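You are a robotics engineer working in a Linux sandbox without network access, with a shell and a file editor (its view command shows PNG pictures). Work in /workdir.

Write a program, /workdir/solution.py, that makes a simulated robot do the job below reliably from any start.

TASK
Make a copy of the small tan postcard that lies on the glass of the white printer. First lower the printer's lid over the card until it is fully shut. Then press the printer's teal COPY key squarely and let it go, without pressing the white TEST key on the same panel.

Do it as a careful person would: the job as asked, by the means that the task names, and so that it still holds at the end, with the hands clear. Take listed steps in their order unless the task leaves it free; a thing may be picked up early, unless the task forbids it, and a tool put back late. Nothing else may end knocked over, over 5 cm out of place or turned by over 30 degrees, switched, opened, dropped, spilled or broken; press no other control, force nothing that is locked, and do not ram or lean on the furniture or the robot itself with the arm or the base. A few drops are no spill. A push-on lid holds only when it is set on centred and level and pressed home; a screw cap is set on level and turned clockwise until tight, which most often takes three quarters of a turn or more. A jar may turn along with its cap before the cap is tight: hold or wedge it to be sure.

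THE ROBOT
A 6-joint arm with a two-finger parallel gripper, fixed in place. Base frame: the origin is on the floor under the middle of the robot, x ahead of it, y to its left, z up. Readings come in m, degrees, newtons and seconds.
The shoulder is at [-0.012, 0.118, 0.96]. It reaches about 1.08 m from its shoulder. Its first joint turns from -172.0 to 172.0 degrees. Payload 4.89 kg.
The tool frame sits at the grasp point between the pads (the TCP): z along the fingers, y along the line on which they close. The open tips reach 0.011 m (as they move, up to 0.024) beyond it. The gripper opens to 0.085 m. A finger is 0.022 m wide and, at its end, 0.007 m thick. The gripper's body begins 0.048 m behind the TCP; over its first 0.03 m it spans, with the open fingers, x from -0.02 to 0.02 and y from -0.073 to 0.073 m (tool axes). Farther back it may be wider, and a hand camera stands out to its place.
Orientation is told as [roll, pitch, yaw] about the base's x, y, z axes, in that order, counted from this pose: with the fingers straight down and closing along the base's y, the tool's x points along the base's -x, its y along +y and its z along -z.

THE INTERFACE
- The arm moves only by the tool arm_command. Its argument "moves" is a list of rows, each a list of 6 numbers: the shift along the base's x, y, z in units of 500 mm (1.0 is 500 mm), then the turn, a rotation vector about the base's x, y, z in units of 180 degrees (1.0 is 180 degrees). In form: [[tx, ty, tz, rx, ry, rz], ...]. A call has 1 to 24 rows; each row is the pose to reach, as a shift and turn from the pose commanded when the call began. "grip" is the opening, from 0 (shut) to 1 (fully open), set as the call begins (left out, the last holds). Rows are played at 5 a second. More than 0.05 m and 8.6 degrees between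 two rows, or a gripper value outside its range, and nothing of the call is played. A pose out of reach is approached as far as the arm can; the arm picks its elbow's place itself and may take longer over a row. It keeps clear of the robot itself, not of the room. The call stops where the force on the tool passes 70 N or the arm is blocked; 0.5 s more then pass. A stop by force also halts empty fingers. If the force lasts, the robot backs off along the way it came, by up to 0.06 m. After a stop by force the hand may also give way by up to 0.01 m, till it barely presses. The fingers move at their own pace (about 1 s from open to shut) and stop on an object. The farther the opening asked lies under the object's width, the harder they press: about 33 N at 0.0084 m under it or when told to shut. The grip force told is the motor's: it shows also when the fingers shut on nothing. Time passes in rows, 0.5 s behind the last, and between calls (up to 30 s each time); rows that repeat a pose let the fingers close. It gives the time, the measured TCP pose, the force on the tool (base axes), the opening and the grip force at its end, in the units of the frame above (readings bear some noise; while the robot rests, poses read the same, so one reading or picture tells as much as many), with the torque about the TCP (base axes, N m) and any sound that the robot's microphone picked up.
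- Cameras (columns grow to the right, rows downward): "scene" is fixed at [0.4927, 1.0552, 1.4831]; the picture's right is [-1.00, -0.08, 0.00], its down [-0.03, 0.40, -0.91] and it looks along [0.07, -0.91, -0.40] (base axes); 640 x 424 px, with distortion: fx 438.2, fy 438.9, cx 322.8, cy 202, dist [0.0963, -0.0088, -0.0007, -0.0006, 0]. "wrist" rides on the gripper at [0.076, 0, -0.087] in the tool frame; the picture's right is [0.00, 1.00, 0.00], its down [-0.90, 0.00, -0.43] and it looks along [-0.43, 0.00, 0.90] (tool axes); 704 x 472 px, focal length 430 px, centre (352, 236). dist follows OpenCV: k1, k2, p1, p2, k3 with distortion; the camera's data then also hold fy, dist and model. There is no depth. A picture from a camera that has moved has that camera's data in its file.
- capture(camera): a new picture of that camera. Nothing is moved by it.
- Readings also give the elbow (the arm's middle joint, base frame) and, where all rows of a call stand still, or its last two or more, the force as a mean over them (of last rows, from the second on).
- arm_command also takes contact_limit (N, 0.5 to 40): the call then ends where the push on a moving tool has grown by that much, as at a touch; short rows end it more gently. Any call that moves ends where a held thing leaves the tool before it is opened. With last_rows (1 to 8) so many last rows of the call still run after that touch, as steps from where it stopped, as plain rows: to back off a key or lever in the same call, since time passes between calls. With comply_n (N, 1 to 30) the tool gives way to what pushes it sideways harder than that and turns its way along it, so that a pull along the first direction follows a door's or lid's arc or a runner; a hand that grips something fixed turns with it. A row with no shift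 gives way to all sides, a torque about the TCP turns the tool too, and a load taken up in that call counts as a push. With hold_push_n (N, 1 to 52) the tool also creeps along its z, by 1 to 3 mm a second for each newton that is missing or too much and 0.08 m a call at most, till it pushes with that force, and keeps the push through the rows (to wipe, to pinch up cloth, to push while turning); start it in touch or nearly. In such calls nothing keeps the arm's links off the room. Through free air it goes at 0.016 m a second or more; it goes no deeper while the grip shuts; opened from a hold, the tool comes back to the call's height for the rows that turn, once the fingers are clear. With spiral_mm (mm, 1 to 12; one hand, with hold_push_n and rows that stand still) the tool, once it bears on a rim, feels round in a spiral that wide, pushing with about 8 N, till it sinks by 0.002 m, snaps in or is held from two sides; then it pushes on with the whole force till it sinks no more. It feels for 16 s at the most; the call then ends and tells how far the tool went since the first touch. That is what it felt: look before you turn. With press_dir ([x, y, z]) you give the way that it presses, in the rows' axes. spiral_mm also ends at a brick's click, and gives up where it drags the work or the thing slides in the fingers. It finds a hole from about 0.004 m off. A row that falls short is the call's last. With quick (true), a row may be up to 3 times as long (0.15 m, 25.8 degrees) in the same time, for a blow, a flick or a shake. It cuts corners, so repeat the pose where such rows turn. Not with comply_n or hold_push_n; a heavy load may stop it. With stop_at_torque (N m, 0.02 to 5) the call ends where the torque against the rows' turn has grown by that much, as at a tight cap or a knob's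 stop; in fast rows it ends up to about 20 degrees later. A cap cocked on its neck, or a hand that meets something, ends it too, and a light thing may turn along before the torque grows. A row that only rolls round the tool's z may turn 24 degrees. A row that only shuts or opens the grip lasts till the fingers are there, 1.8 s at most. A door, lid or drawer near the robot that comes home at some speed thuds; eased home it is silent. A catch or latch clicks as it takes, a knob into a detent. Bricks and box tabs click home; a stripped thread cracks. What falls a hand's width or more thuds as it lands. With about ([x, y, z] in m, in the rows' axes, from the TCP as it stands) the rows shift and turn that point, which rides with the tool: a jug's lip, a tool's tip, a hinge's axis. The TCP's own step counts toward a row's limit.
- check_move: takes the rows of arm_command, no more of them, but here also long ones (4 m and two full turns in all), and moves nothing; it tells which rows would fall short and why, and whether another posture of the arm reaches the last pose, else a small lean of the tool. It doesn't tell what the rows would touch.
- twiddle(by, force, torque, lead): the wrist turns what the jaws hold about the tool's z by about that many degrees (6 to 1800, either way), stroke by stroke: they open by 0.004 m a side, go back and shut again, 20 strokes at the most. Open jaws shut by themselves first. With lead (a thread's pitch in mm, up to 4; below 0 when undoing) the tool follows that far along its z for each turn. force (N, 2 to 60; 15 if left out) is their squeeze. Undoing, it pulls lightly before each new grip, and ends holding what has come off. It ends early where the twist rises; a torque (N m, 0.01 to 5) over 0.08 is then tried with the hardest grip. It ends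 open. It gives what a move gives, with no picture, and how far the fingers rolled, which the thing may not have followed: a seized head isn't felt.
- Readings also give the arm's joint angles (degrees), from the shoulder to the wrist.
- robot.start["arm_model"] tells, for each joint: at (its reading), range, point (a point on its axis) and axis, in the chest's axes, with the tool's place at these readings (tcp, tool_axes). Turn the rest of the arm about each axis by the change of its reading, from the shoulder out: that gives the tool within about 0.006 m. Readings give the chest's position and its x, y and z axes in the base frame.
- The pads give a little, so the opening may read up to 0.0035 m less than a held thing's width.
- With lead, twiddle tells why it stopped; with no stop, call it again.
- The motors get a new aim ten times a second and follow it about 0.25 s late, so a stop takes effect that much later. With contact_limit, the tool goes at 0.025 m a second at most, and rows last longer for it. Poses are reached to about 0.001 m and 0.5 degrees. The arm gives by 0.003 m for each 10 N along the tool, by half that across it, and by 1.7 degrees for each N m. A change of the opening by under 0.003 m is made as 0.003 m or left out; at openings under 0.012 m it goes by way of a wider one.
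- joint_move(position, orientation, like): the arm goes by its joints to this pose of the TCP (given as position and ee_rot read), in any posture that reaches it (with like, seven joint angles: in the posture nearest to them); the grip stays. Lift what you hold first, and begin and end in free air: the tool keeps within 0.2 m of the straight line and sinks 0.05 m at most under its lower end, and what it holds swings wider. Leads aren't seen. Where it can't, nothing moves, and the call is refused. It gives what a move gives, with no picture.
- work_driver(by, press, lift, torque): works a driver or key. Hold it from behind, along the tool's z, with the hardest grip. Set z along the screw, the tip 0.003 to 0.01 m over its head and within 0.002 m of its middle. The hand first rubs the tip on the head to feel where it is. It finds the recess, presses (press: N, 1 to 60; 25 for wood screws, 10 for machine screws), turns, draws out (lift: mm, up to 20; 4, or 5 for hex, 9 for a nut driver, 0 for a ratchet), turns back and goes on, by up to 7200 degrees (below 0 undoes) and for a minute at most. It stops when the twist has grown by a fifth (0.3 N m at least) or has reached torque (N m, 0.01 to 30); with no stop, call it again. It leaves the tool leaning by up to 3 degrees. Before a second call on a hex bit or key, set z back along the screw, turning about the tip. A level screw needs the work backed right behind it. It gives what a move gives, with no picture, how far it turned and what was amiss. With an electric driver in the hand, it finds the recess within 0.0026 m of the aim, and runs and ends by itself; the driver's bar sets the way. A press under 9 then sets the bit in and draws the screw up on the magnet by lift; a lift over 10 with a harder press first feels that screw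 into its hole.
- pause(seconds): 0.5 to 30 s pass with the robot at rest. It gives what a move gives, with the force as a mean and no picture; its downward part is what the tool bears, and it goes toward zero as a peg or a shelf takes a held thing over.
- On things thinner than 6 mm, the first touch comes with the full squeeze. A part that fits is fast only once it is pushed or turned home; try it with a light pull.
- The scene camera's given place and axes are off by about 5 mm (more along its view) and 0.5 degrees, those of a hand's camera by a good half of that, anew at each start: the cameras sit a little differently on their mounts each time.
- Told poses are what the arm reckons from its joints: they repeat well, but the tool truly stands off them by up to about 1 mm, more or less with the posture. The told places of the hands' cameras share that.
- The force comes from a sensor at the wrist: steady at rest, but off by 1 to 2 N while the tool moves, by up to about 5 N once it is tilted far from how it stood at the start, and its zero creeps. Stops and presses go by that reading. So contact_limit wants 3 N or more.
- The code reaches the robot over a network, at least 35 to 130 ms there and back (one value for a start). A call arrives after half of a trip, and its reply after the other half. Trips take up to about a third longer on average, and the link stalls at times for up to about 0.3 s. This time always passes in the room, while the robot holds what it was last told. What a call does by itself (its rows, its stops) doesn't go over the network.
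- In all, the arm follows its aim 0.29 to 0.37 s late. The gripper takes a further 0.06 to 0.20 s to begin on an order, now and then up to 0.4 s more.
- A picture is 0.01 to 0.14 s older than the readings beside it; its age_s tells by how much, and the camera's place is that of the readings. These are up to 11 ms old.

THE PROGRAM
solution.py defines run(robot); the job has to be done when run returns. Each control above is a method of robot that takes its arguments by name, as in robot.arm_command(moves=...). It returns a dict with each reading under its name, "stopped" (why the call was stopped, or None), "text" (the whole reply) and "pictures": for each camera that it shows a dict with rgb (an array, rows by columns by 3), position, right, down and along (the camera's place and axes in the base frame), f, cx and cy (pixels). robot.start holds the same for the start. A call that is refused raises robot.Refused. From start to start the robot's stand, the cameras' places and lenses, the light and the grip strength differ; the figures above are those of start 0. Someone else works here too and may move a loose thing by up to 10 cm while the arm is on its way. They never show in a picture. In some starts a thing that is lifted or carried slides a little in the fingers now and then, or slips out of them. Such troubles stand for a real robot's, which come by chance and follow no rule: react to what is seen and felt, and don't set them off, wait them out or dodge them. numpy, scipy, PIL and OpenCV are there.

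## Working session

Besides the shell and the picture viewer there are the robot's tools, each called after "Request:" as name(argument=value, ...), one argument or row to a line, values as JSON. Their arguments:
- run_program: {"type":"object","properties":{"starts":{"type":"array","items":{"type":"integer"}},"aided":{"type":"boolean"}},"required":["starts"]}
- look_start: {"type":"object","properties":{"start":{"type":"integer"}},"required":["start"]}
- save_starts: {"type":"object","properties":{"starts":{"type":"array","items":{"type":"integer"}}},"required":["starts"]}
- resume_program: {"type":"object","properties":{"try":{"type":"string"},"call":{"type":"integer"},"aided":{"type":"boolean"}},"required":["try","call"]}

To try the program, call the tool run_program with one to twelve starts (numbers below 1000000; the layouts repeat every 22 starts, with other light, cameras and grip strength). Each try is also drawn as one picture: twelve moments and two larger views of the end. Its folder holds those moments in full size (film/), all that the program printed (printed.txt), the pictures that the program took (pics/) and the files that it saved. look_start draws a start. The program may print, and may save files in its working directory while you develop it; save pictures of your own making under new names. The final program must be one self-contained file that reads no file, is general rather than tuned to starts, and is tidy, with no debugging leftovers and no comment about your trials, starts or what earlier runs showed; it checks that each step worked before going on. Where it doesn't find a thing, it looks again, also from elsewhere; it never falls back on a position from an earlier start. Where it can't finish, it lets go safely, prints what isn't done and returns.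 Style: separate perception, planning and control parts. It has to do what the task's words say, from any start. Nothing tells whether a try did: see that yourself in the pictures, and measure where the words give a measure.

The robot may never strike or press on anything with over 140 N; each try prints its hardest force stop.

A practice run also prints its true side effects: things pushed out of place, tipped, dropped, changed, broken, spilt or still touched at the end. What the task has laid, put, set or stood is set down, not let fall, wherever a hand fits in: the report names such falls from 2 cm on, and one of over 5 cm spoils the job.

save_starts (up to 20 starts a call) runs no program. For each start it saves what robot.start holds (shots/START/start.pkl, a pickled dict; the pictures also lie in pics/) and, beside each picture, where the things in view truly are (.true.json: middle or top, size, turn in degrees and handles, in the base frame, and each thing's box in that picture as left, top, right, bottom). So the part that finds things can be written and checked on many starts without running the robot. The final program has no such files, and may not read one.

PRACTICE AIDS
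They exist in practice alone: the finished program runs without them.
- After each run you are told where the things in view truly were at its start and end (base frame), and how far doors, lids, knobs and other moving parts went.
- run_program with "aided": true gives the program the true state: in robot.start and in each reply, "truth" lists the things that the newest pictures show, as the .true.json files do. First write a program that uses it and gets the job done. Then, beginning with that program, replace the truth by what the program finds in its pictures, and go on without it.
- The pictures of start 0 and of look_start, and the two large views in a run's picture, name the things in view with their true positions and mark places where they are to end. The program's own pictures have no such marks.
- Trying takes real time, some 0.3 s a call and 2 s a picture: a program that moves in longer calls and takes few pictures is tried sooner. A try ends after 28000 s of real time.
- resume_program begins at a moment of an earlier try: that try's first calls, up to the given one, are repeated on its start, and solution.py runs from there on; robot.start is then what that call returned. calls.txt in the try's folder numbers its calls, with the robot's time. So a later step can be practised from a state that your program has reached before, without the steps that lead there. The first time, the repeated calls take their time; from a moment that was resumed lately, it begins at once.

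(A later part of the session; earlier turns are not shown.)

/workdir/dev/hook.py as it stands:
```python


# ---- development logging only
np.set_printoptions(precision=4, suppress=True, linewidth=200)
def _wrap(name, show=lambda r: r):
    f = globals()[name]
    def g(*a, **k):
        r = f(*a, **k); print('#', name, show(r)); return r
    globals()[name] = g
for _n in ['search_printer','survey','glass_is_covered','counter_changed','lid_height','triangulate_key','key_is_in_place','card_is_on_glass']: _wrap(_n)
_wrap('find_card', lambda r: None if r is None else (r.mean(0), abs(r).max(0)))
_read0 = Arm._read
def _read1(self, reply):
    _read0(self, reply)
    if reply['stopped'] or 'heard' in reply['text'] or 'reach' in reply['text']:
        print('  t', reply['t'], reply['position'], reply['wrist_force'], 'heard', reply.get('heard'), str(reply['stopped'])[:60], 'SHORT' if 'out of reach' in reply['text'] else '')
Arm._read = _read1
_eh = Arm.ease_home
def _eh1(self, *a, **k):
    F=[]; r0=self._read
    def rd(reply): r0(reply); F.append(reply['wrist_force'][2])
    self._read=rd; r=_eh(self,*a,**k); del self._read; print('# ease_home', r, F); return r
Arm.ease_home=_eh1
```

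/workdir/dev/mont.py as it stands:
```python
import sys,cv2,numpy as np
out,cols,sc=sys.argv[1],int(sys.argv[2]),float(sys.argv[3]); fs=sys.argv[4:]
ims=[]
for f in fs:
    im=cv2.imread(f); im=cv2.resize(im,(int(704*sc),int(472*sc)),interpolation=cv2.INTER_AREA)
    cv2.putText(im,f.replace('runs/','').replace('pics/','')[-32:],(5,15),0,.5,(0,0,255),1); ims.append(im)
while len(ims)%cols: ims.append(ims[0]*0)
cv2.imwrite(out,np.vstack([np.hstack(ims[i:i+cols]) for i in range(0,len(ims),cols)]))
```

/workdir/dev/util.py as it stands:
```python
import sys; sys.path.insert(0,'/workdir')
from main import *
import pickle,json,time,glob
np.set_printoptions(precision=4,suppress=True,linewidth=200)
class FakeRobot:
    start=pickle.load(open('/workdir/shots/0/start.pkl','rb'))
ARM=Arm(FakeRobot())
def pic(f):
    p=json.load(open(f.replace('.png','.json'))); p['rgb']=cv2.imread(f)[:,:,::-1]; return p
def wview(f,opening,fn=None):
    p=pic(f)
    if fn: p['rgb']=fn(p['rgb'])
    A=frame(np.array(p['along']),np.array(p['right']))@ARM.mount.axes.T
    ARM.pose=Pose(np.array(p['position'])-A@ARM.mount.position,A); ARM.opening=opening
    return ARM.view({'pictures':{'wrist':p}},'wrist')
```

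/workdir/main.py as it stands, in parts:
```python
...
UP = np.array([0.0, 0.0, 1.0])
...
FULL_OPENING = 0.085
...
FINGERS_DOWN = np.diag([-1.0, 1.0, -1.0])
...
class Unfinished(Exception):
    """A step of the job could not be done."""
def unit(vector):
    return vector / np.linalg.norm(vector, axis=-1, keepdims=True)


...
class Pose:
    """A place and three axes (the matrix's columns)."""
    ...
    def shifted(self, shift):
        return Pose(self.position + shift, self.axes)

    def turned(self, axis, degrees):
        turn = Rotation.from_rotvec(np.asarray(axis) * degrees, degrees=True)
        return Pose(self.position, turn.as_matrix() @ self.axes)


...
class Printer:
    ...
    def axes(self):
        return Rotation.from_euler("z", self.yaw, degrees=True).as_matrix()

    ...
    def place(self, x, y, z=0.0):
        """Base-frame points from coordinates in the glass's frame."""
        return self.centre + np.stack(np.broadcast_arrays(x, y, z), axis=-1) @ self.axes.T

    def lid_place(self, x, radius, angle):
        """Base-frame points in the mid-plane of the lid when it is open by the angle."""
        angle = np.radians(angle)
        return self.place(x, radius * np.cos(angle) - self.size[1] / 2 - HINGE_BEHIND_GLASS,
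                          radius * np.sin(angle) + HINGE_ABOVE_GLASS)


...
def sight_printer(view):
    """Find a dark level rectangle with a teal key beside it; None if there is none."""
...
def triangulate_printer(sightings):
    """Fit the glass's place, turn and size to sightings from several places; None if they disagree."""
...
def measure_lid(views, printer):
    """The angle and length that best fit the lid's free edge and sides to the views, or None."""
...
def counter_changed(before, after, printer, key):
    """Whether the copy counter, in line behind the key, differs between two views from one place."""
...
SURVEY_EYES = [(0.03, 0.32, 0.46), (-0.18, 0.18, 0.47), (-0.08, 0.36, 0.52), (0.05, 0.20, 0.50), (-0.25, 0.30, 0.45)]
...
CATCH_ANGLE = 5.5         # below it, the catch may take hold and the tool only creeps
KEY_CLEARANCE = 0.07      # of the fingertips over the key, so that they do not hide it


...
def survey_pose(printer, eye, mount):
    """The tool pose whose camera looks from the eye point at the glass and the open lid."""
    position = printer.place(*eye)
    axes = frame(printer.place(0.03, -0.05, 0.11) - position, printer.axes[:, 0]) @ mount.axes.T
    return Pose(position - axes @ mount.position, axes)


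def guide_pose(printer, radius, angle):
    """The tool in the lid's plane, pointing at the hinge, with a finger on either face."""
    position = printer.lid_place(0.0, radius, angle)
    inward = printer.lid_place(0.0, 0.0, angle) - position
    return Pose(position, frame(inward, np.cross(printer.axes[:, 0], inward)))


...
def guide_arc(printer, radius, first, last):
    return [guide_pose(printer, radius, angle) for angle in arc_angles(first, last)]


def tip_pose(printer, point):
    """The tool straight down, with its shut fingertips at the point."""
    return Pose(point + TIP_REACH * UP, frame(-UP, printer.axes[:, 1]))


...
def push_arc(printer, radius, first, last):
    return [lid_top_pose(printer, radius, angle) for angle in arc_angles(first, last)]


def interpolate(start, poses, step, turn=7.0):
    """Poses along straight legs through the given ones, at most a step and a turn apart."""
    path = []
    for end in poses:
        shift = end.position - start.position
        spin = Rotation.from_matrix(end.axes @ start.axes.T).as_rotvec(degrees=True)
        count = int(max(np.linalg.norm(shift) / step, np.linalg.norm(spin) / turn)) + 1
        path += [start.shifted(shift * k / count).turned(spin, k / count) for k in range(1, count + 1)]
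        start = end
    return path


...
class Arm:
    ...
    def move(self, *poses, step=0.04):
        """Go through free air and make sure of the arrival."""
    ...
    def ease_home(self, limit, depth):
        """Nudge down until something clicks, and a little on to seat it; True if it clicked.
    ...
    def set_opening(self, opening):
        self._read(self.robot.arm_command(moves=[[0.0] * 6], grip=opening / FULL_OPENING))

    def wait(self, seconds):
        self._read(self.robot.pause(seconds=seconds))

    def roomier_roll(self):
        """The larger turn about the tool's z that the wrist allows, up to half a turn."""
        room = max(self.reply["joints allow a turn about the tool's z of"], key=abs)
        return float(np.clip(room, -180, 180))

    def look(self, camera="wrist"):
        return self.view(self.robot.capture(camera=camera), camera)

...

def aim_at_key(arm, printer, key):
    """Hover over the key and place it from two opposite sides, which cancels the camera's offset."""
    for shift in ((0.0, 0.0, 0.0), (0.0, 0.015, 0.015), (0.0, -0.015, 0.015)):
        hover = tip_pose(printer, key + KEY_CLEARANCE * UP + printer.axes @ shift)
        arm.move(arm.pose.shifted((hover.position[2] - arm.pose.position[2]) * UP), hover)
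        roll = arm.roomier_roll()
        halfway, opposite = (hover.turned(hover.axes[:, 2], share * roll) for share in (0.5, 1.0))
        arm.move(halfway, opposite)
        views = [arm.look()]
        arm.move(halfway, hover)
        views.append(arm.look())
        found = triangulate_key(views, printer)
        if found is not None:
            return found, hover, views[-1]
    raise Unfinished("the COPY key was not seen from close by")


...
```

Request:
run_program(
  starts=[44013],
)

```text
start 44013: the program ran to its end; ended at 107 s after 61 calls; force stops 0; side effects: none; picture: runs/025_start44013/film.png
truly, at the start (base frame, m): printer lid middle [0.773, 0.136, 1.005], turned to 85.0 degrees (shut 0.0, open 85.0); printer copy key middle [0.771, 0.425, 0.868], slid to -0.0 (shut 0.0, open 0.002); printer test page key middle [0.799, 0.396, 0.868], slid to -0.0 (shut 0.0, open 0.002)
truly, at the end (base frame, m): printer lid middle [0.689, 0.22, 0.875], turned to -0.0 degrees (shut 0.0, open 85.0); printer copy key middle [0.771, 0.425, 0.868], slid to -0.0 (shut 0.0, open 0.002); printer test page key middle [0.799, 0.396, 0.868], slid to -0.0 (shut 0.0, open 0.002); printer middle [0.74, 0.215, 0.835], turned -135.0 degrees; printer ink door middle [0.75, 0.439, 0.795], turned to 0.1 degrees (shut 0.0, open 70.0); printer paper stack middle [0.857, 0.098, 0.886], turned -135.0 degrees; phone charging pad cord middle [0.996, 0.198, 0.955]; phone charging pad plug middle [0.972, 0.113, 1.166], turned -135.0 degrees
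truly, parts that move: printer lid turns from 0 (shut) to 85 (open) degrees: 85 at the start, -0 to 85 on the way, -0 at the end; printer copy key slides from 0 (shut) to 2 (open) mm: -0 at the start, -0 to 2.5 on the way, -0 at the end; printer test page key slides from 0 (shut) to 2 (open) mm: -0 at the start, -0 to -0 on the way, -0 at the end; printer ink door turns from 0 (shut) to 70 (open) degrees: 0 at the start, 0 to 0.1 on the way, 0.1 at the end; upper filing drawer slides from 0 (shut) to 317 (open) mm: 0 at the start, 0 to 0 on the way, 0 at the end
ick None 
   . 59.3 [0.6136, 0.3021, 0.9059] [-0.5, -0.1, 4.4] click None
   . 60.7 [0.6136, 0.3021, 0.9058] [-3.3, -1.0, 15.1] None None
# ease_home True [0.3, 0.2, 0.3, 0.6, 0.6, 0.5, 1.2, 3.3, 5.7, 6.2, 8.8, 10.9, 13.1, 15.3, 4.4, 15.1]
   . 63.3 [0.7284, 0.1871, 0.9177] [0.2, 0.3, -0.2] None None
   . 65.0 [0.7283, 0.188, 0.9228] [0.1, 0.1, -0.8] None None
  t 67.7 [0.7285, 0.1871, 0.906] [0.2, 0.5, 0.1] heard None stopped in row 11: the force on the tool changed by as much  
   . 67.7 [0.7285, 0.1871, 0.906] [0.2, 0.5, 0.1] None stopped in row 11: the force on the tool changed by as much as was asked; the commanded pose now lies on the row's line, as far along as the tool got
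# lid_height 0.882
   . 69.5 [0.6121, 0.3025, 0.9228] [0.2, -0.2, 0.2] None None
  t 72.3 [0.6134, 0.3022, 0.9059] [0.3, 0.2, 0.9] heard None stopped in row 12: the force on the tool changed by as much  
   . 72.3 [0.6134, 0.3022, 0.9059] [0.3, 0.2, 0.9] None stopped in row 12: the force on the tool changed by as much as was asked; the commanded pose now lies on the row's line, as far along as the tool got
# lid_height 0.8819
   . 74.5 [0.7715, 0.4325, 0.9623] [-0.2, 0.0, -0.3] None None
   . 80.0 [0.7726, 0.4317, 0.9614] [1.1, 0.4, 0.1] None None
   . 81.0 [0.7725, 0.4318, 0.9614] [0.1, 0.5, -0.3] None None
   . 86.6 [0.7725, 0.4319, 0.9616] [-0.2, 0.1, -0.1] None None
   . 87.6 [0.7725, 0.4319, 0.9616] [0.0, 0.3, -0.2] None None
# triangulate_key [0.7716 0.4279 0.8673]
   . 89.2 [0.7716, 0.4275, 0.9027] [-0.4, 0.0, 0.3] None None
   . 90.4 [0.7714, 0.4276, 0.9016] [-0.1, 0.5, 0.6] None None
   . 91.6 [0.7714, 0.4278, 0.8997] [-0.3, 0.5, 0.2] None None
   . 92.8 [0.7714, 0.4277, 0.8989] [-0.4, 0.3, 0.4] None None
   . 94.0 [0.7712, 0.4277, 0.8967] [-0.9, -0.4, 0.3] None None
   . 95.2 [0.7713, 0.4277, 0.8954] [-0.5, 0.1, 0.5] None None
   . 96.4 [0.7714, 0.4278, 0.8949] [-0.5, 0.2, 2.2] None None
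  t 97.6 [0.7714, 0.4278, 0.8936] [-0.3, 0.1, 3.4] heard click None 
   . 97.6 [0.7714, 0.4278, 0.8936] [-0.3, 0.1, 3.4] click None
   . 99.0 [0.7711, 0.4275, 0.8926] [-1.1, -0.1, 8.0] None None
# ease_home True [0.6, 0.2, 0.4, 0.3, 0.5, 2.2, 3.4, 8.0]
   . 100.5 [0.7727, 0.4327, 0.9574] [-0.1, -0.2, -0.3] None None
   . 101.3 [0.7724, 0.4321, 0.9619] [0.1, -0.1, -0.4] None None
   . 104.8 [0.7723, 0.4322, 0.962] [0.1, 0.3, -0.3] None None
# counter_changed True
   . 107.0 [0.5889, 0.3252, 1.0884] [0.6, -0.1, 0.2] None None
Done: the lid is shut over the card and COPY was pressed once.
```

```bash
cd /workdir && cat > solution.py <<'EOF'
def run(robot):
    s = robot.start
    print(s['t'], s['position'], s['wrist_force'], s.get('heard'), s['stopped'])
EOF
ls runs/023_start44013/pics/*.png; python3 dev/mont.py dev/z.png 2 0.9 $(ls runs/023_start44013/pics/*_wrist.png | tail -5 | head -4)
```

```text
runs/023_start44013/pics/000_scene.png
runs/023_start44013/pics/000_wrist.png
runs/023_start44013/pics/004_wrist.png
runs/023_start44013/pics/008_wrist.png
runs/023_start44013/pics/010_wrist.png
runs/023_start44013/pics/020_wrist.png
runs/023_start44013/pics/054_wrist.png
runs/023_start44013/pics/058_wrist.png
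runs/023_start44013/pics/063_wrist.png
runs/023_start44013/pics/067_wrist.png
runs/023_start44013/pics/083_wrist.png
```

Request:
resume_program(
  try="023_start44013",
  call=32,
)

```text
start 44013: the program ran to its end; ended at 59 s after 0 calls; force stops 1, the hardest at 70 N; side effects: printer lid is still touched; picture: runs/026_start44013/film.png
truly, at the start (base frame, m): printer lid middle [0.773, 0.136, 1.005], turned to 85.0 degrees (shut 0.0, open 85.0); printer copy key middle [0.771, 0.425, 0.868], slid to -0.0 (shut 0.0, open 0.002); printer test page key middle [0.799, 0.396, 0.868], slid to -0.0 (shut 0.0, open 0.002)
truly, at the end (base frame, m): printer lid middle [0.689, 0.22, 0.875], turned to -0.0 degrees (shut 0.0, open 85.0); printer copy key middle [0.771, 0.425, 0.868], slid to -0.0 (shut 0.0, open 0.002); printer test page key middle [0.799, 0.396, 0.868], slid to -0.0 (shut 0.0, open 0.002); printer middle [0.74, 0.215, 0.835], turned -135.0 degrees; printer ink door middle [0.75, 0.439, 0.795], turned to 0.1 degrees (shut 0.0, open 70.0); printer paper stack middle [0.857, 0.098, 0.887], turned -135.0 degrees; phone charging pad cord middle [0.996, 0.198, 0.955]; printer cord middle [0.996, 0.172, 0.931]; upper filing drawer middle [0.713, 0.284, 0.486], slid to 0.0 (shut 0.0, open 0.317)
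truly, parts that move: printer lid turns from 0 (shut) to 85 (open) degrees: 85 at the start, -0 to 85 on the way, -0 at the end; printer copy key slides from 0 (shut) to 2 (open) mm: -0 at the start, -0 to -0 on the way, -0 at the end; printer test page key slides from 0 (shut) to 2 (open) mm: -0 at the start, -0 to -0 on the way, -0 at the end; printer ink door turns from 0 (shut) to 70 (open) degrees: 0 at the start, 0 to 0.1 on the way, 0.1 at the end; upper filing drawer slides from 0 (shut) to 317 (open) mm: 0 at the start, 0 to 0 on the way, 0 at the end
58.9 [0.6113, 0.3034, 0.9059] [-0.9, -0.2, 1.5] click stopped in row 3: the force on the tool passed its limit at 70 N (the readings are from after the stop); the commanded pose is now the measured one
```

Request:
resume_program(
  try="023_start44013",
  call=33,
)

```text
start 44013: the program ran to its end; ended at 60 s after 0 calls; force stops 1, the hardest at 70 N; side effects: printer lid is still touched; picture: runs/027_start44013/film.png
truly, at the start (base frame, m): printer lid middle [0.773, 0.136, 1.005], turned to 85.0 degrees (shut 0.0, open 85.0); printer copy key middle [0.771, 0.425, 0.868], slid to -0.0 (shut 0.0, open 0.002); printer test page key middle [0.799, 0.396, 0.868], slid to -0.0 (shut 0.0, open 0.002)
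truly, at the end (base frame, m): printer lid middle [0.689, 0.22, 0.875], turned to -0.0 degrees (shut 0.0, open 85.0); printer copy key middle [0.771, 0.425, 0.868], slid to -0.0 (shut 0.0, open 0.002); printer test page key middle [0.799, 0.396, 0.868], slid to -0.0 (shut 0.0, open 0.002); printer middle [0.74, 0.215, 0.835], turned -135.0 degrees; printer ink door middle [0.75, 0.439, 0.795], turned to 0.1 degrees (shut 0.0, open 70.0); printer paper stack middle [0.857, 0.098, 0.887], turned -135.0 degrees; phone charging pad cord middle [0.996, 0.198, 0.955]; printer cord middle [0.996, 0.172, 0.931]; upper filing drawer middle [0.713, 0.284, 0.486], slid to 0.0 (shut 0.0, open 0.317)
truly, parts that move: printer lid turns from 0 (shut) to 85 (open) degrees: 85 at the start, -0 to 85 on the way, -0 at the end; printer copy key slides from 0 (shut) to 2 (open) mm: -0 at the start, -0 to -0 on the way, -0 at the end; printer test page key slides from 0 (shut) to 2 (open) mm: -0 at the start, -0 to -0 on the way, -0 at the end; printer ink door turns from 0 (shut) to 70 (open) degrees: 0.1 at the start, 0.1 to 0.1 on the way, 0.1 at the end; upper filing drawer slides from 0 (shut) to 317 (open) mm: 0 at the start, 0 to 0 on the way, 0 at the end
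60.3 [0.6114, 0.3034, 0.9059] [-1.9, -0.8, 9.2] None None
```

View /workdir/dev/z.png

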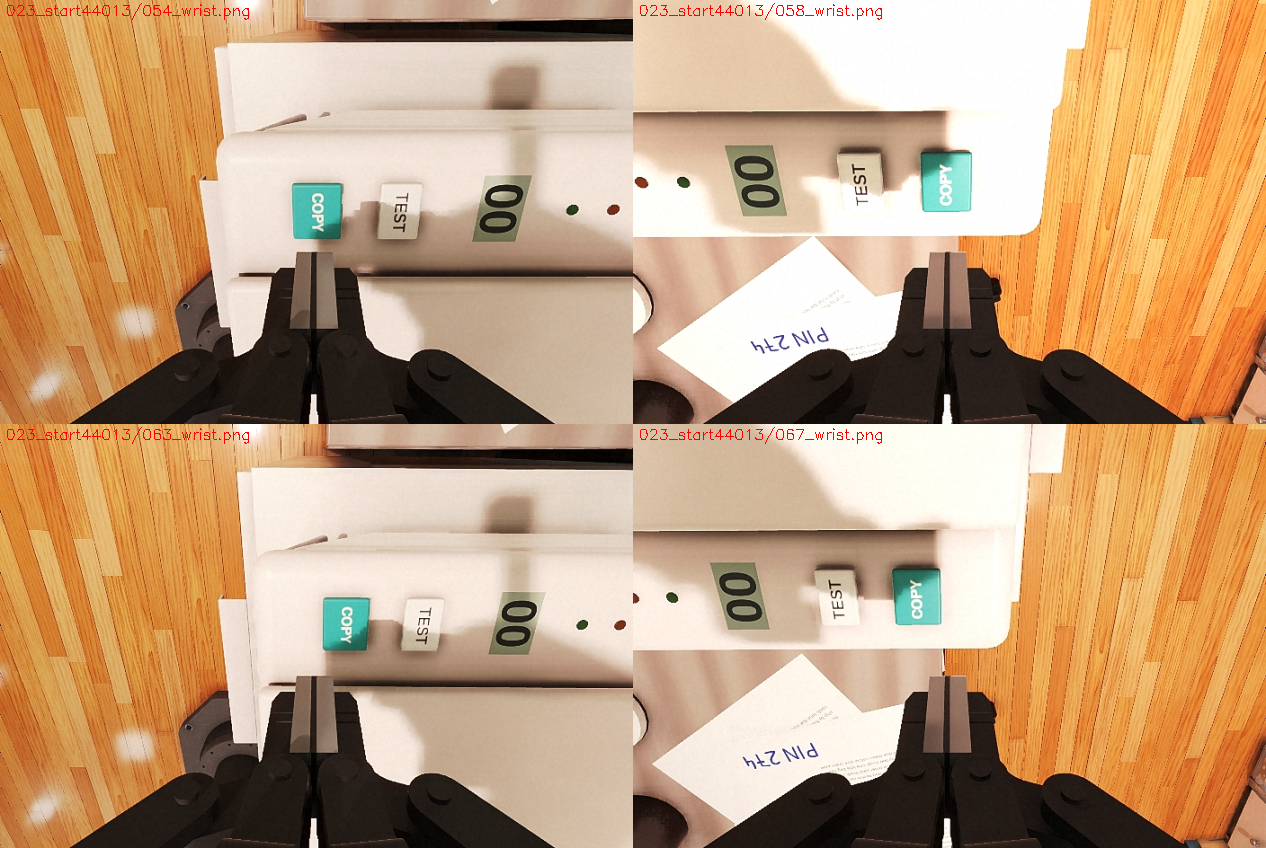

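```bash
cd /workdir && for d in runs/02[234]_*; do echo -n "$(basename $d):$(ls $d/pics/*_wrist.png | wc -l) "; done; echo; cat > dev/fault4.py <<'EOF'

# ---- development only: the first two close aims at the key are made to fail
_k = [0]
_tk = triangulate_key
def triangulate_key(views, printer):
    _k[0] += 1
    r = _tk(views, printer)
    if _k[0] == 1: return r + [0.004, 0.004, 0.004]
    return None if _k[0] in (2, 3) else r
EOF
cat main.py dev/hook.py dev/fault4.py > solution.py
```

```text
022_start1001:8 022_start10010:8 022_start11011:8 022_start12012:8 022_start2002:8 022_start3003:8 022_start4004:8 022_start5005:8 022_start6006:8 022_start7007:8 022_start8008:8 022_start9009:8 023_start44001:8 023_start44002:8 023_start44003:8 023_start44004:8 023_start44005:8 023_start44006:8 023_start44007:8 023_start44008:8 023_start44009:8 023_start44010:8 023_start44012:8 023_start44013:10 024_start123457:8 024_start314159:8 024_start660014:8 024_start660015:8 024_start660016:8 024_start660017:8 024_start660018:8 024_start660019:8 024_start660020:8 024_start660021:8 024_start777777:8 024_start987654:8 
```

Request:
run_program(
  starts=[9,97],
)

```text
start 9: the program ran to its end; ended at 111 s after 55 calls; force stops 0; side effects: none; picture: runs/028_start9/film.png
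truly, at the start (base frame, m): printer lid middle [0.808, 0.171, 1.005], turned to 85.0 degrees (shut 0.0, open 85.0); printer copy key middle [0.806, 0.46, 0.868], slid to -0.0 (shut 0.0, open 0.002); printer test page key middle [0.834, 0.432, 0.868], slid to -0.0 (shut 0.0, open 0.002)
truly, at the end (base frame, m): printer lid middle [0.724, 0.256, 0.875], turned to -0.0 degrees (shut 0.0, open 85.0); printer copy key middle [0.806, 0.46, 0.868], slid to -0.0 (shut 0.0, open 0.002); printer test page key middle [0.834, 0.432, 0.868], slid to -0.0 (shut 0.0, open 0.002); printer ink door middle [0.785, 0.474, 0.795], turned to 0.1 degrees (shut 0.0, open 70.0); printer middle [0.776, 0.25, 0.835], turned -135.0 degrees; phone charging pad cord middle [1.031, 0.233, 0.955]; printer cord middle [1.031, 0.207, 0.931]; printer paper stack middle [0.893, 0.133, 0.886], turned -135.0 degrees; price list middle [1.082, 0.566, 0.75], its own corners [[0.953, 0.445, 0.75], [1.167, 0.411, 0.75], [1.21, 0.687, 0.75], [0.997, 0.721, 0.749]], 100% lying open; order form middle [1.078, 0.619, 0.751], its own corners [[0.914, 0.555, 0.75], [1.099, 0.444, 0.751], [1.242, 0.683, 0.751], [1.057, 0.794, 0.749]], 100% lying open; design sketch middle [1.124, 0.609, 0.751], its own corners [[0.948, 0.623, 0.75], [1.066, 0.442, 0.751], [1.3, 0.594, 0.75], [1.182, 0.775, 0.75]], 100% lying open; phone charging pad middle [1.138, 0.347, 0.756], turned 135.0 degrees; phone charging pad plug middle [1.007, 0.149, 1.166], turned -135.0 degrees; printer plug middle [1.007, 0.149, 1.206], turned -135.0 degrees
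truly, parts that move: printer lid turns from 0 (shut) to 85 (open) degrees: 85 at the start, -0 to 85 on the way, -0 at the end; printer copy key slides from 0 (shut) to 2 (open) mm: -0 at the start, -0 to -0 on the way, -0 at the end; printer test page key slides from 0 (shut) to 2 (open) mm: -0 at the start, -0 to -0 on the way, -0 at the end; printer ink door turns from 0 (shut) to 70 (open) degrees: 0 at the start, 0 to 0.1 on the way, 0.1 at the end; upper filing drawer slides from 0 (shut) to 317 (open) mm: 0 at the start, 0 to 0 on the way, 0 at the end
# search_printer Printer(centre=array([0.7211, 0.2445, 0.8563]), yaw=np.float64(45.07038673681464), size=array([0.2924, 0.2132]))
# triangulate_key [0.8093 0.4661 0.8667]
# survey (Printer(centre=array([0.7312, 0.2533, 0.8646]), yaw=np.float64(45.129159767024355), size=array([0.2919, 0.2159])), Lid(angle=85.0, length=0.2699108496591322), array([0.8133, 0.4701, 0.8707]))
# key_is_in_place True
# find_card (array([0.0015, 0.004 ]), array([0.04 , 0.056]))
# card_is_on_glass True
# glass_is_covered True
  t 64.1 [0.6483, 0.336, 0.9063] [-0.1, -0.4, 0.4] heard click None 
# ease_home True [0.8, 1.0, 1.1, 0.7, 0.9, 1.1, 1.4, 1.2, 2.4, 4.3, 6.2, 8.4, 9.2, 0.4, 4.2]
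  t 71.9 [0.7645, 0.2212, 0.9048] [0.0, 0.1, 1.0] heard None stopped in row 13: the force on the tool changed by as much  
# lid_height 0.8808
  t 77.1 [0.648, 0.3361, 0.9047] [0.2, -0.4, 1.2] heard None stopped in row 12: the force on the tool changed by as much  
# lid_height 0.8806999999999999
# triangulate_key None
# triangulate_key [0.8056 0.4623 0.8724]
  t 110.2 [0.8082, 0.4728, 0.9798] [-0.7, 0.5, 0.2] heard None None SHORT
  t 111.2 [0.8071, 0.4719, 0.9869] [-0.5, 0.3, -0.2] heard None None SHORT
Stopped: a pose is out of the arm's reach. Not done: press COPY.

start 97: the program ran to its end; ended at 110 s after 57 calls; force stops 0; side effects: none; picture: runs/028_start97/film.png
truly, at the start (base frame, m): printer lid middle [0.808, 0.171, 1.005], turned to 85.0 degrees (shut 0.0, open 85.0); printer copy key middle [0.806, 0.46, 0.868], slid to -0.0 (shut 0.0, open 0.002); printer test page key middle [0.834, 0.432, 0.868], slid to -0.0 (shut 0.0, open 0.002)
truly, at the end (base frame, m): printer lid middle [0.724, 0.256, 0.875], turned to -0.0 degrees (shut 0.0, open 85.0); printer copy key middle [0.806, 0.46, 0.868], slid to -0.0 (shut 0.0, open 0.002); printer test page key middle [0.834, 0.432, 0.868], slid to -0.0 (shut 0.0, open 0.002); printer ink door middle [0.785, 0.474, 0.795], turned to 0.1 degrees (shut 0.0, open 70.0); printer middle [0.776, 0.25, 0.835], turned -135.0 degrees; phone charging pad cord middle [1.031, 0.233, 0.955]; printer cord middle [1.031, 0.207, 0.931]; printer paper stack middle [0.893, 0.133, 0.886], turned -135.0 degrees; price list middle [1.082, 0.566, 0.75], its own corners [[0.953, 0.445, 0.75], [1.167, 0.411, 0.75], [1.21, 0.687, 0.75], [0.997, 0.721, 0.749]], 100% lying open; order form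 middle [1.078, 0.619, 0.751], its own corners [[0.914, 0.555, 0.75], [1.099, 0.444, 0.751], [1.242, 0.683, 0.751], [1.057, 0.794, 0.749]], 100% lying open; phone charging pad plug middle [1.007, 0.149, 1.166], turned -135.0 degrees; phone charging pad middle [1.138, 0.347, 0.756], turned 135.0 degrees; design sketch middle [1.124, 0.609, 0.751], its own corners [[0.948, 0.623, 0.75], [1.066, 0.442, 0.751], [1.3, 0.594, 0.75], [1.182, 0.775, 0.75]], 100% lying open; printer plug middle [1.007, 0.149, 1.206], turned -135.0 degrees
truly, parts that move: printer lid turns from 0 (shut) to 85 (open) degrees: 85 at the start, -0 to 85 on the way, -0 at the end; printer copy key slides from 0 (shut) to 2 (open) mm: -0 at the start, -0 to -0 on the way, -0 at the end; printer test page key slides from 0 (shut) to 2 (open) mm: -0 at the start, -0 to -0 on the way, -0 at the end; printer ink door turns from 0 (shut) to 70 (open) degrees: 0 at the start, 0 to 0.1 on the way, 0.1 at the end; upper filing drawer slides from 0 (shut) to 317 (open) mm: 0 at the start, 0 to 0 on the way, 0 at the end
# search_printer Printer(centre=array([0.7357, 0.2459, 0.8584]), yaw=np.float64(44.61312785534287), size=array([0.2881, 0.2164]))
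# triangulate_key [0.8042 0.4675 0.8663]
# survey (Printer(centre=array([0.7262, 0.2569, 0.8636]), yaw=np.float64(44.8515108460623), size=array([0.2901, 0.2142])), Lid(angle=86.0, length=0.2641807060967012), array([0.8082, 0.4715, 0.8703]))
# key_is_in_place True
# find_card (array([-0.0021, -0.0001]), array([0.0401, 0.0511]))
# card_is_on_glass True
# glass_is_covered True
  t 64.5 [0.6474, 0.336, 0.9046] [-2.8, 0.1, 5.7] heard click None 
# ease_home True [0.5, 0.7, 0.4, 0.5, 0.9, 1.0, 1.6, 3.7, 6.0, 8.4, 8.7, 10.6, 12.9, 15.0, 5.7, 14.9]
  t 71.5 [0.7599, 0.2232, 0.9045] [0.3, 0.1, 1.0] heard None stopped in row 11: the force on the tool changed by as much  
# lid_height 0.8805
  t 76.2 [0.6468, 0.3365, 0.9045] [0.4, 0.4, 0.5] heard None stopped in row 12: the force on the tool changed by as much  
# lid_height 0.8805
# triangulate_key [0.8043 0.4614 0.8621]
# triangulate_key [0.8043 0.4612 0.8626]
  t 109.2 [0.8171, 0.4598, 0.9789] [0.2, 0.0, -0.3] heard None None SHORT
  t 110.2 [0.8157, 0.4589, 0.9857] [0.2, 0.4, -0.4] heard None None SHORT
Stopped: a pose is out of the arm's reach. Not done: press COPY.
```

```bash
cd /workdir && cmp main.py dev/main_v2.py && python3 - <<'EOF'
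s=open('main.py').read()
old=s[s.index('def aim_at_key(arm, printer, key):'):s.index('def run(robot):')]
new='''def aim_at_key(arm, printer, key, lid_top):
    """Hover over the key and see it between the open fingers; returns its place and the hovering pose.

    Two views from opposite sides cancel the camera's offset on its mount.
    """
    for aside in (0.0, 0.015, -0.015):
        hover = over_key_pose(printer, key + aside * printer.axes[:, 1], lid_top + HOVER_CLEARANCE)
        arm.move(arm.pose.shifted((hover.position[2] - arm.pose.position[2]) * UP), hover)
        arm.set_opening(FULL_OPENING)
        roll = arm.roomier_roll()
        halfway, opposite = (hover.turned(hover.axes[:, 2], share * roll) for share in (0.5, 1.0))
        arm.move(halfway, opposite)
        views = [arm.look()]
        arm.move(halfway, hover)
        views.append(arm.look())
        found = triangulate_key(views, printer)
        if found is not None:
            return found, hover
    raise Unfinished("the COPY key was not seen from close by")


def press_copy(arm, printer, key, lid_top):
    """Press the key squarely, let it go and await the copy; again only if it neither clicked nor counted."""
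    for force in (20, 40):
        key, hover = aim_at_key(arm, printer, key, lid_top)
        arm.set_opening(0.0)
        before = arm.look()
        ready = over_key_pose(printer, key, max(key[2] + 0.006, lid_top - 0.003))
        arm.move(over_key_pose(printer, key, lid_top + 0.015), ready, step=0.01)
        clicked = arm.ease_home(limit=force, depth=0.045)
        arm.move(ready, hover, step=0.02)
        for _ in range(4):
            arm.wait(3)
            if counter_changed(before, arm.look(), printer, key):
                return
        if clicked:
            raise Unfinished("COPY clicked, but the counter was not seen to change")
    raise Unfinished("the COPY key does not respond")


'''
s=s.replace(old,new)
s=s.replace('''KEY_CLEARANCE = 0.07      # of the fingertips over the key, so that they do not hide it
''','''HOVER_CLEARANCE = 0.04    # of the fingertips above the shut lid, while the key is looked at
''')
s=s.replace('''def interpolate(start, poses, step, turn=7.0):''','''def over_key_pose(printer, key, height):
    """The shut fingertips straight above the key, at this height over the floor."""
    return tip_pose(printer, np.array([key[0], key[1], height]))


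def interpolate(start, poses, step, turn=7.0):''')
open('main.py','w').write(s)
EOF
grep -n KEY_CLEARANCE main.py; cat main.py dev/hook.py dev/fault4.py > solution.py
```

```text
(no output)
```

Request:
run_program(
  starts=[9,97,44013],
)

```text
start 9: the program ran to its end; ended at 152 s after 79 calls; force stops 0; side effects: none; picture: runs/029_start9/film.png
truly, at the start (base frame, m): printer lid middle [0.808, 0.171, 1.005], turned to 85.0 degrees (shut 0.0, open 85.0); printer copy key middle [0.806, 0.46, 0.868], slid to -0.0 (shut 0.0, open 0.002); printer test page key middle [0.834, 0.432, 0.868], slid to -0.0 (shut 0.0, open 0.002)
truly, at the end (base frame, m): printer lid middle [0.724, 0.256, 0.875], turned to -0.0 degrees (shut 0.0, open 85.0); printer copy key middle [0.806, 0.46, 0.868], slid to -0.0 (shut 0.0, open 0.002); printer test page key middle [0.834, 0.432, 0.868], slid to -0.0 (shut 0.0, open 0.002); printer middle [0.776, 0.25, 0.835], turned -135.0 degrees; printer ink door middle [0.785, 0.474, 0.795], turned to 0.1 degrees (shut 0.0, open 70.0); printer paper stack middle [0.893, 0.133, 0.886], turned -135.0 degrees; phone charging pad cord middle [1.031, 0.233, 0.955]; phone charging pad plug middle [1.007, 0.149, 1.166], turned -135.0 degrees
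truly, parts that move: printer lid turns from 0 (shut) to 85 (open) degrees: 85 at the start, -0 to 85 on the way, -0 at the end; printer copy key slides from 0 (shut) to 2 (open) mm: -0 at the start, -0 to 2.5 on the way, -0 at the end; printer test page key slides from 0 (shut) to 2 (open) mm: -0 at the start, -0 to -0 on the way, -0 at the end; printer ink door turns from 0 (shut) to 70 (open) degrees: 0 at the start, 0 to 0.1 on the way, 0.1 at the end; upper filing drawer slides from 0 (shut) to 317 (open) mm: 0 at the start, 0 to 0 on the way, 0 at the end
# search_printer Printer(centre=array([0.7211, 0.2445, 0.8563]), yaw=np.float64(45.07038673681464), size=array([0.2924, 0.2132]))
# triangulate_key [0.8086 0.4657 0.8676]
# survey (Printer(centre=array([0.731 , 0.2535, 0.8649]), yaw=np.float64(45.124641894106205), size=array([0.2918, 0.2158])), Lid(angle=85.0, length=0.26981563512195694), array([0.8126, 0.4697, 0.8716]))
# key_is_in_place True
# find_card (array([0.0011, 0.0041]), array([0.0401, 0.0561]))
# card_is_on_glass True
# glass_is_covered True
  t 64.1 [0.6493, 0.3351, 0.906] [-0.1, -0.2, 0.4] heard click None 
# ease_home True [1.0, 0.9, 1.0, 1.0, 0.5, 1.2, 0.9, 1.1, 2.9, 4.7, 6.4, 8.4, 9.1, 0.4, 5.1]
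  t 71.9 [0.7642, 0.2209, 0.9047] [-0.3, 0.2, 0.7] heard None stopped in row 13: the force on the tool changed by as much  
# lid_height 0.8806999999999999
  t 77.1 [0.6483, 0.3362, 0.9049] [0.0, -0.2, 1.3] heard None stopped in row 13: the force on the tool changed by as much  
# lid_height 0.8809
# triangulate_key [0.8057 0.4626 0.8727]
# triangulate_key [0.8061 0.4623 0.8728]
# triangulate_key [0.8053 0.4625 0.8722]
  t 142.1 [0.805, 0.4628, 0.892] [0.3, 0.8, 3.5] heard click None 
# ease_home True [0.3, 0.4, 1.3, 0.7, 1.1, 2.2, 3.5, 8.6]
# counter_changed True
Done: the lid is shut over the card and COPY was pressed once.

start 97: the program ran to its end; ended at 148 s after 81 calls; force stops 0; side effects: none; picture: runs/029_start97/film.png
truly, at the start (base frame, m): printer lid middle [0.808, 0.171, 1.005], turned to 85.0 degrees (shut 0.0, open 85.0); printer copy key middle [0.806, 0.46, 0.868], slid to -0.0 (shut 0.0, open 0.002); printer test page key middle [0.834, 0.432, 0.868], slid to -0.0 (shut 0.0, open 0.002)
truly, at the end (base frame, m): printer lid middle [0.724, 0.256, 0.875], turned to -0.0 degrees (shut 0.0, open 85.0); printer copy key middle [0.806, 0.46, 0.868], slid to -0.0 (shut 0.0, open 0.002); printer test page key middle [0.834, 0.432, 0.868], slid to -0.0 (shut 0.0, open 0.002); printer middle [0.776, 0.25, 0.835], turned -135.0 degrees; printer ink door middle [0.785, 0.474, 0.795], turned to 0.1 degrees (shut 0.0, open 70.0); printer paper stack middle [0.893, 0.133, 0.886], turned -135.0 degrees
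truly, parts that move: printer lid turns from 0 (shut) to 85 (open) degrees: 85 at the start, -0 to 85 on the way, -0 at the end; printer copy key slides from 0 (shut) to 2 (open) mm: -0 at the start, -0 to 2.5 on the way, -0 at the end; printer test page key slides from 0 (shut) to 2 (open) mm: -0 at the start, -0 to -0 on the way, -0 at the end; printer ink door turns from 0 (shut) to 70 (open) degrees: 0 at the start, 0 to 0.1 on the way, 0.1 at the end; upper filing drawer slides from 0 (shut) to 317 (open) mm: 0 at the start, 0 to 0 on the way, 0 at the end
# search_printer Printer(centre=array([0.7357, 0.2459, 0.8584]), yaw=np.float64(44.61312785534287), size=array([0.2881, 0.2164]))
# triangulate_key [0.8026 0.467  0.8681]
# survey (Printer(centre=array([0.7258, 0.2571, 0.864 ]), yaw=np.float64(44.82916537692168), size=array([0.2898, 0.2138])), Lid(angle=85.0, length=0.26776700453959257), array([0.8066, 0.471 , 0.8721]))
# key_is_in_place True
# find_card (array([-0.0019, -0.0004]), array([0.0399, 0.0509]))
# card_is_on_glass True
# glass_is_covered True
  t 62.2 [0.6445, 0.338, 0.9047] [-1.2, 0.4, 4.1] heard click None 
# ease_home True [0.6, 0.7, 0.5, 0.7, 0.5, 0.4, 0.6, 2.1, 4.2, 6.1, 8.1, 10.1, 12.1, 14.4, 4.1, 12.7]
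  t 69.7 [0.7581, 0.2241, 0.9046] [0.0, 0.2, 0.6] heard None stopped in row 13: the force on the tool changed by as much  
# lid_height 0.8805999999999999
  t 74.6 [0.644, 0.3401, 0.9045] [-0.1, 0.0, 0.5] heard None stopped in row 12: the force on the tool changed by as much  
# lid_height 0.8805
# triangulate_key [0.8044 0.4617 0.8649]
# triangulate_key [0.8048 0.4615 0.8648]
# triangulate_key [0.804  0.4619 0.8649]
  t 137.9 [0.8039, 0.4615, 0.8914] [-0.7, 0.0, 3.2] heard click None 
# ease_home True [-0.3, -0.3, -0.2, 0.0, -0.3, 1.4, 2.1, 3.2, 10.3]
# counter_changed True
Done: the lid is shut over the card and COPY was pressed once.

start 44013: the program ran to its end; ended at 135 s after 77 calls; force stops 0; side effects: none; picture: runs/029_start44013/film.png
truly, at the start (base frame, m): printer lid middle [0.773, 0.136, 1.005], turned to 85.0 degrees (shut 0.0, open 85.0); printer copy key middle [0.771, 0.425, 0.868], slid to -0.0 (shut 0.0, open 0.002); printer test page key middle [0.799, 0.396, 0.868], slid to -0.0 (shut 0.0, open 0.002)
truly, at the end (base frame, m): printer lid middle [0.689, 0.22, 0.875], turned to -0.0 degrees (shut 0.0, open 85.0); printer copy key middle [0.771, 0.425, 0.868], slid to -0.0 (shut 0.0, open 0.002); printer test page key middle [0.799, 0.396, 0.868], slid to -0.0 (shut 0.0, open 0.002); printer middle [0.74, 0.215, 0.835], turned -135.0 degrees; printer ink door middle [0.75, 0.439, 0.795], turned to 0.1 degrees (shut 0.0, open 70.0); printer paper stack middle [0.857, 0.098, 0.887], turned -135.0 degrees; phone charging pad cord middle [0.996, 0.198, 0.955]; phone charging pad plug middle [0.972, 0.113, 1.166], turned -135.0 degrees
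truly, parts that move: printer lid turns from 0 (shut) to 85 (open) degrees: 85 at the start, -0 to 85 on the way, -0 at the end; printer copy key slides from 0 (shut) to 2 (open) mm: -0 at the start, -0 to 2.5 on the way, -0 at the end; printer test page key slides from 0 (shut) to 2 (open) mm: -0 at the start, -0 to -0 on the way, -0 at the end; printer ink door turns from 0 (shut) to 70 (open) degrees: 0 at the start, 0 to 0.1 on the way, 0.1 at the end; upper filing drawer slides from 0 (shut) to 317 (open) mm: 0 at the start, 0 to 0 on the way, 0 at the end
# search_printer Printer(centre=array([0.6858, 0.2041, 0.8662]), yaw=np.float64(45.17394938189642), size=array([0.2906, 0.2146]))
# triangulate_key [0.7752 0.4319 0.8628]
# survey (Printer(centre=array([0.6971, 0.218 , 0.8599]), yaw=np.float64(45.05802455241923), size=array([0.2939, 0.217 ])), Lid(angle=84.0, length=0.27504640206309205), array([0.7792, 0.4359, 0.8668]))
# key_is_in_place True
# find_card (array([ 0.0006, -0.001 ]), array([0.0391, 0.0525]))
# card_is_on_glass True
# glass_is_covered True
  t 55.7 [0.6121, 0.3042, 0.906] [-1.1, -0.3, 4.8] heard click None 
# ease_home True [0.4, 0.5, 0.6, 0.9, 2.4, 4.5, 6.0, 8.1, 9.7, 12.3, 14.3, 4.8, 12.7]
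  t 62.1 [0.7291, 0.1858, 0.9061] [0.7, -0.2, 0.9] heard None stopped in row 9: the force on the tool changed by as much a 
# lid_height 0.8821
  t 66.4 [0.6109, 0.3044, 0.906] [0.2, 0.1, 0.2] heard None stopped in row 9: the force on the tool changed by as much a 
# lid_height 0.882
# triangulate_key [0.7716 0.4278 0.8685]
# triangulate_key [0.772  0.4273 0.8685]
# triangulate_key [0.7715 0.428  0.8685]
  t 125.6 [0.7712, 0.4277, 0.8931] [0.1, -0.3, 3.5] heard click None 
# ease_home True [0.4, 0.5, 0.4, 0.6, 0.6, 2.4, 3.5, 8.3]
# counter_changed True
Done: the lid is shut over the card and COPY was pressed once.
```

```bash
cd /workdir && cat > dev/margin.py <<'EOF'
import sys; sys.path.insert(0,'/workdir/dev')
from util import *
import main, collections
m=FakeRobot.start['arm_model']; pts=np.array(m['point']); ax=np.array(m['axis'])
def inplane(a,b): d=b-a; d=d-(d@ax[1])*ax[1]; return np.linalg.norm(d)
L=inplane(pts[1],pts[3])+inplane(pts[3],pts[4]); print('L',L)
def margin(p):
    z=p.axes[:,2]; W=p.position-0.242*z-[0.06,0,0.96]
    r=np.hypot(*W[:2]); a=np.arctan2(W[1],W[0])-np.arcsin(0.134/r)
    rad=np.array([np.cos(a),np.sin(a),0]); lat=np.cross(UP,rad)
    d5=unit(np.cross(lat,z)); d5*=np.sign(d5@rad)
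    w1=W-0.1*d5; return L-np.hypot(w1@rad,w1[2])
for q in ([0.8082,0.4728,0.9798],[0.8171,0.4598,0.9789],[0.8071,0.4719,0.9869]): print('known limit',margin(Pose(np.array(q),FINGERS_DOWN)))
M=collections.defaultdict(list)
for d in sorted(glob.glob('runs/018_*')+glob.glob('runs/02[234]_*')):
    fs=sorted(glob.glob(d+'/pics/*_wrist.png'))[1:3]
    S=[sight_printer(wview(f,0.085)) for f in fs]; V=[s.view for s in S]
    P=triangulate_printer(S); lid=measure_lid(V,P); key=triangulate_key(V,P)
    for i,e in enumerate(SURVEY_EYES): M['eye%d'%i].append(margin(survey_pose(P,e,ARM.mount)))
    for c in (0.09,0.06,0.05):
        M['over lid %.2f'%c].append(margin(guide_pose(P,lid.length+c,lid.angle)))
        M['near %.2f'%c].append(margin(guide_pose(P,lid.length+c,lid.angle).shifted(0.12*P.axes[:,1])))
    M['arc'].append(min(margin(p) for p in guide_arc(P,lid.length-0.015,lid.angle,30)))
    M['55'].append(margin(guide_pose(P,lid.length+0.06,55)))
    M['covered'].append(margin(tip_pose(P,P.place(0,0.03,0.26))))
    M['push'].append(min(margin(p) for p in push_arc(P,lid.length-0.025,42,0)))
    for a in (0,0.015,-0.015): M['hover %.3f'%a].append(margin(over_key_pose(P,key+a*P.axes[:,1],0.881+0.04)))
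    M['park'].append(margin(tip_pose(P,P.place(0,0.15,0.2))))
    M['_length'].append(lid.length); M['_angle'].append(lid.angle/1000); M['_z'].append(P.centre[2]); M['_top'].append(P.lid_place(0,lid.length,lid.angle)[2])
for k,v in M.items(): print('%-14s min %.1f  max %.1f mm'%(k,1000*min(v),1000*max(v)))
EOF
python3 dev/margin.py; python3 dev/mont.py dev/z.png 2 0.9 $(ls runs/029_start9/pics/*_wrist.png | tail -4)
```

```text
L 0.8169495928708066
known limit -0.0009461908143025832
known limit -0.0013480075415511772
known limit -0.001898286654604009
eye0           min 34.5  max 80.3 mm
eye1           min 210.4  max 243.4 mm
eye2           min 90.5  max 132.1 mm
eye3           min -20.4  max 23.4 mm
eye4           min 290.9  max 321.0 mm
over lid 0.09  min 0.2  max 46.1 mm
near 0.09      min 39.6  max 86.8 mm
over lid 0.06  min 17.3  max 64.0 mm
near 0.06      min 58.1  max 106.2 mm
over lid 0.05  min 22.9  max 69.8 mm
near 0.05      min 64.1  max 112.5 mm
arc            min 56.8  max 105.2 mm
55             min 158.0  max 212.5 mm
covered        min 82.1  max 127.5 mm
push           min 134.7  max 185.1 mm
hover 0.000    min 12.5  max 69.6 mm
hover 0.015    min 15.6  max 73.0 mm
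hover -0.015   min 9.0  max 65.9 mm
park           min 146.0  max 195.4 mm
_length        min 261.8  max 275.0 mm
_angle         min 83.0  max 85.0 mm
_z             min 859.3  max 869.2 mm
_top           min 1134.7  max 1144.7 mm
```

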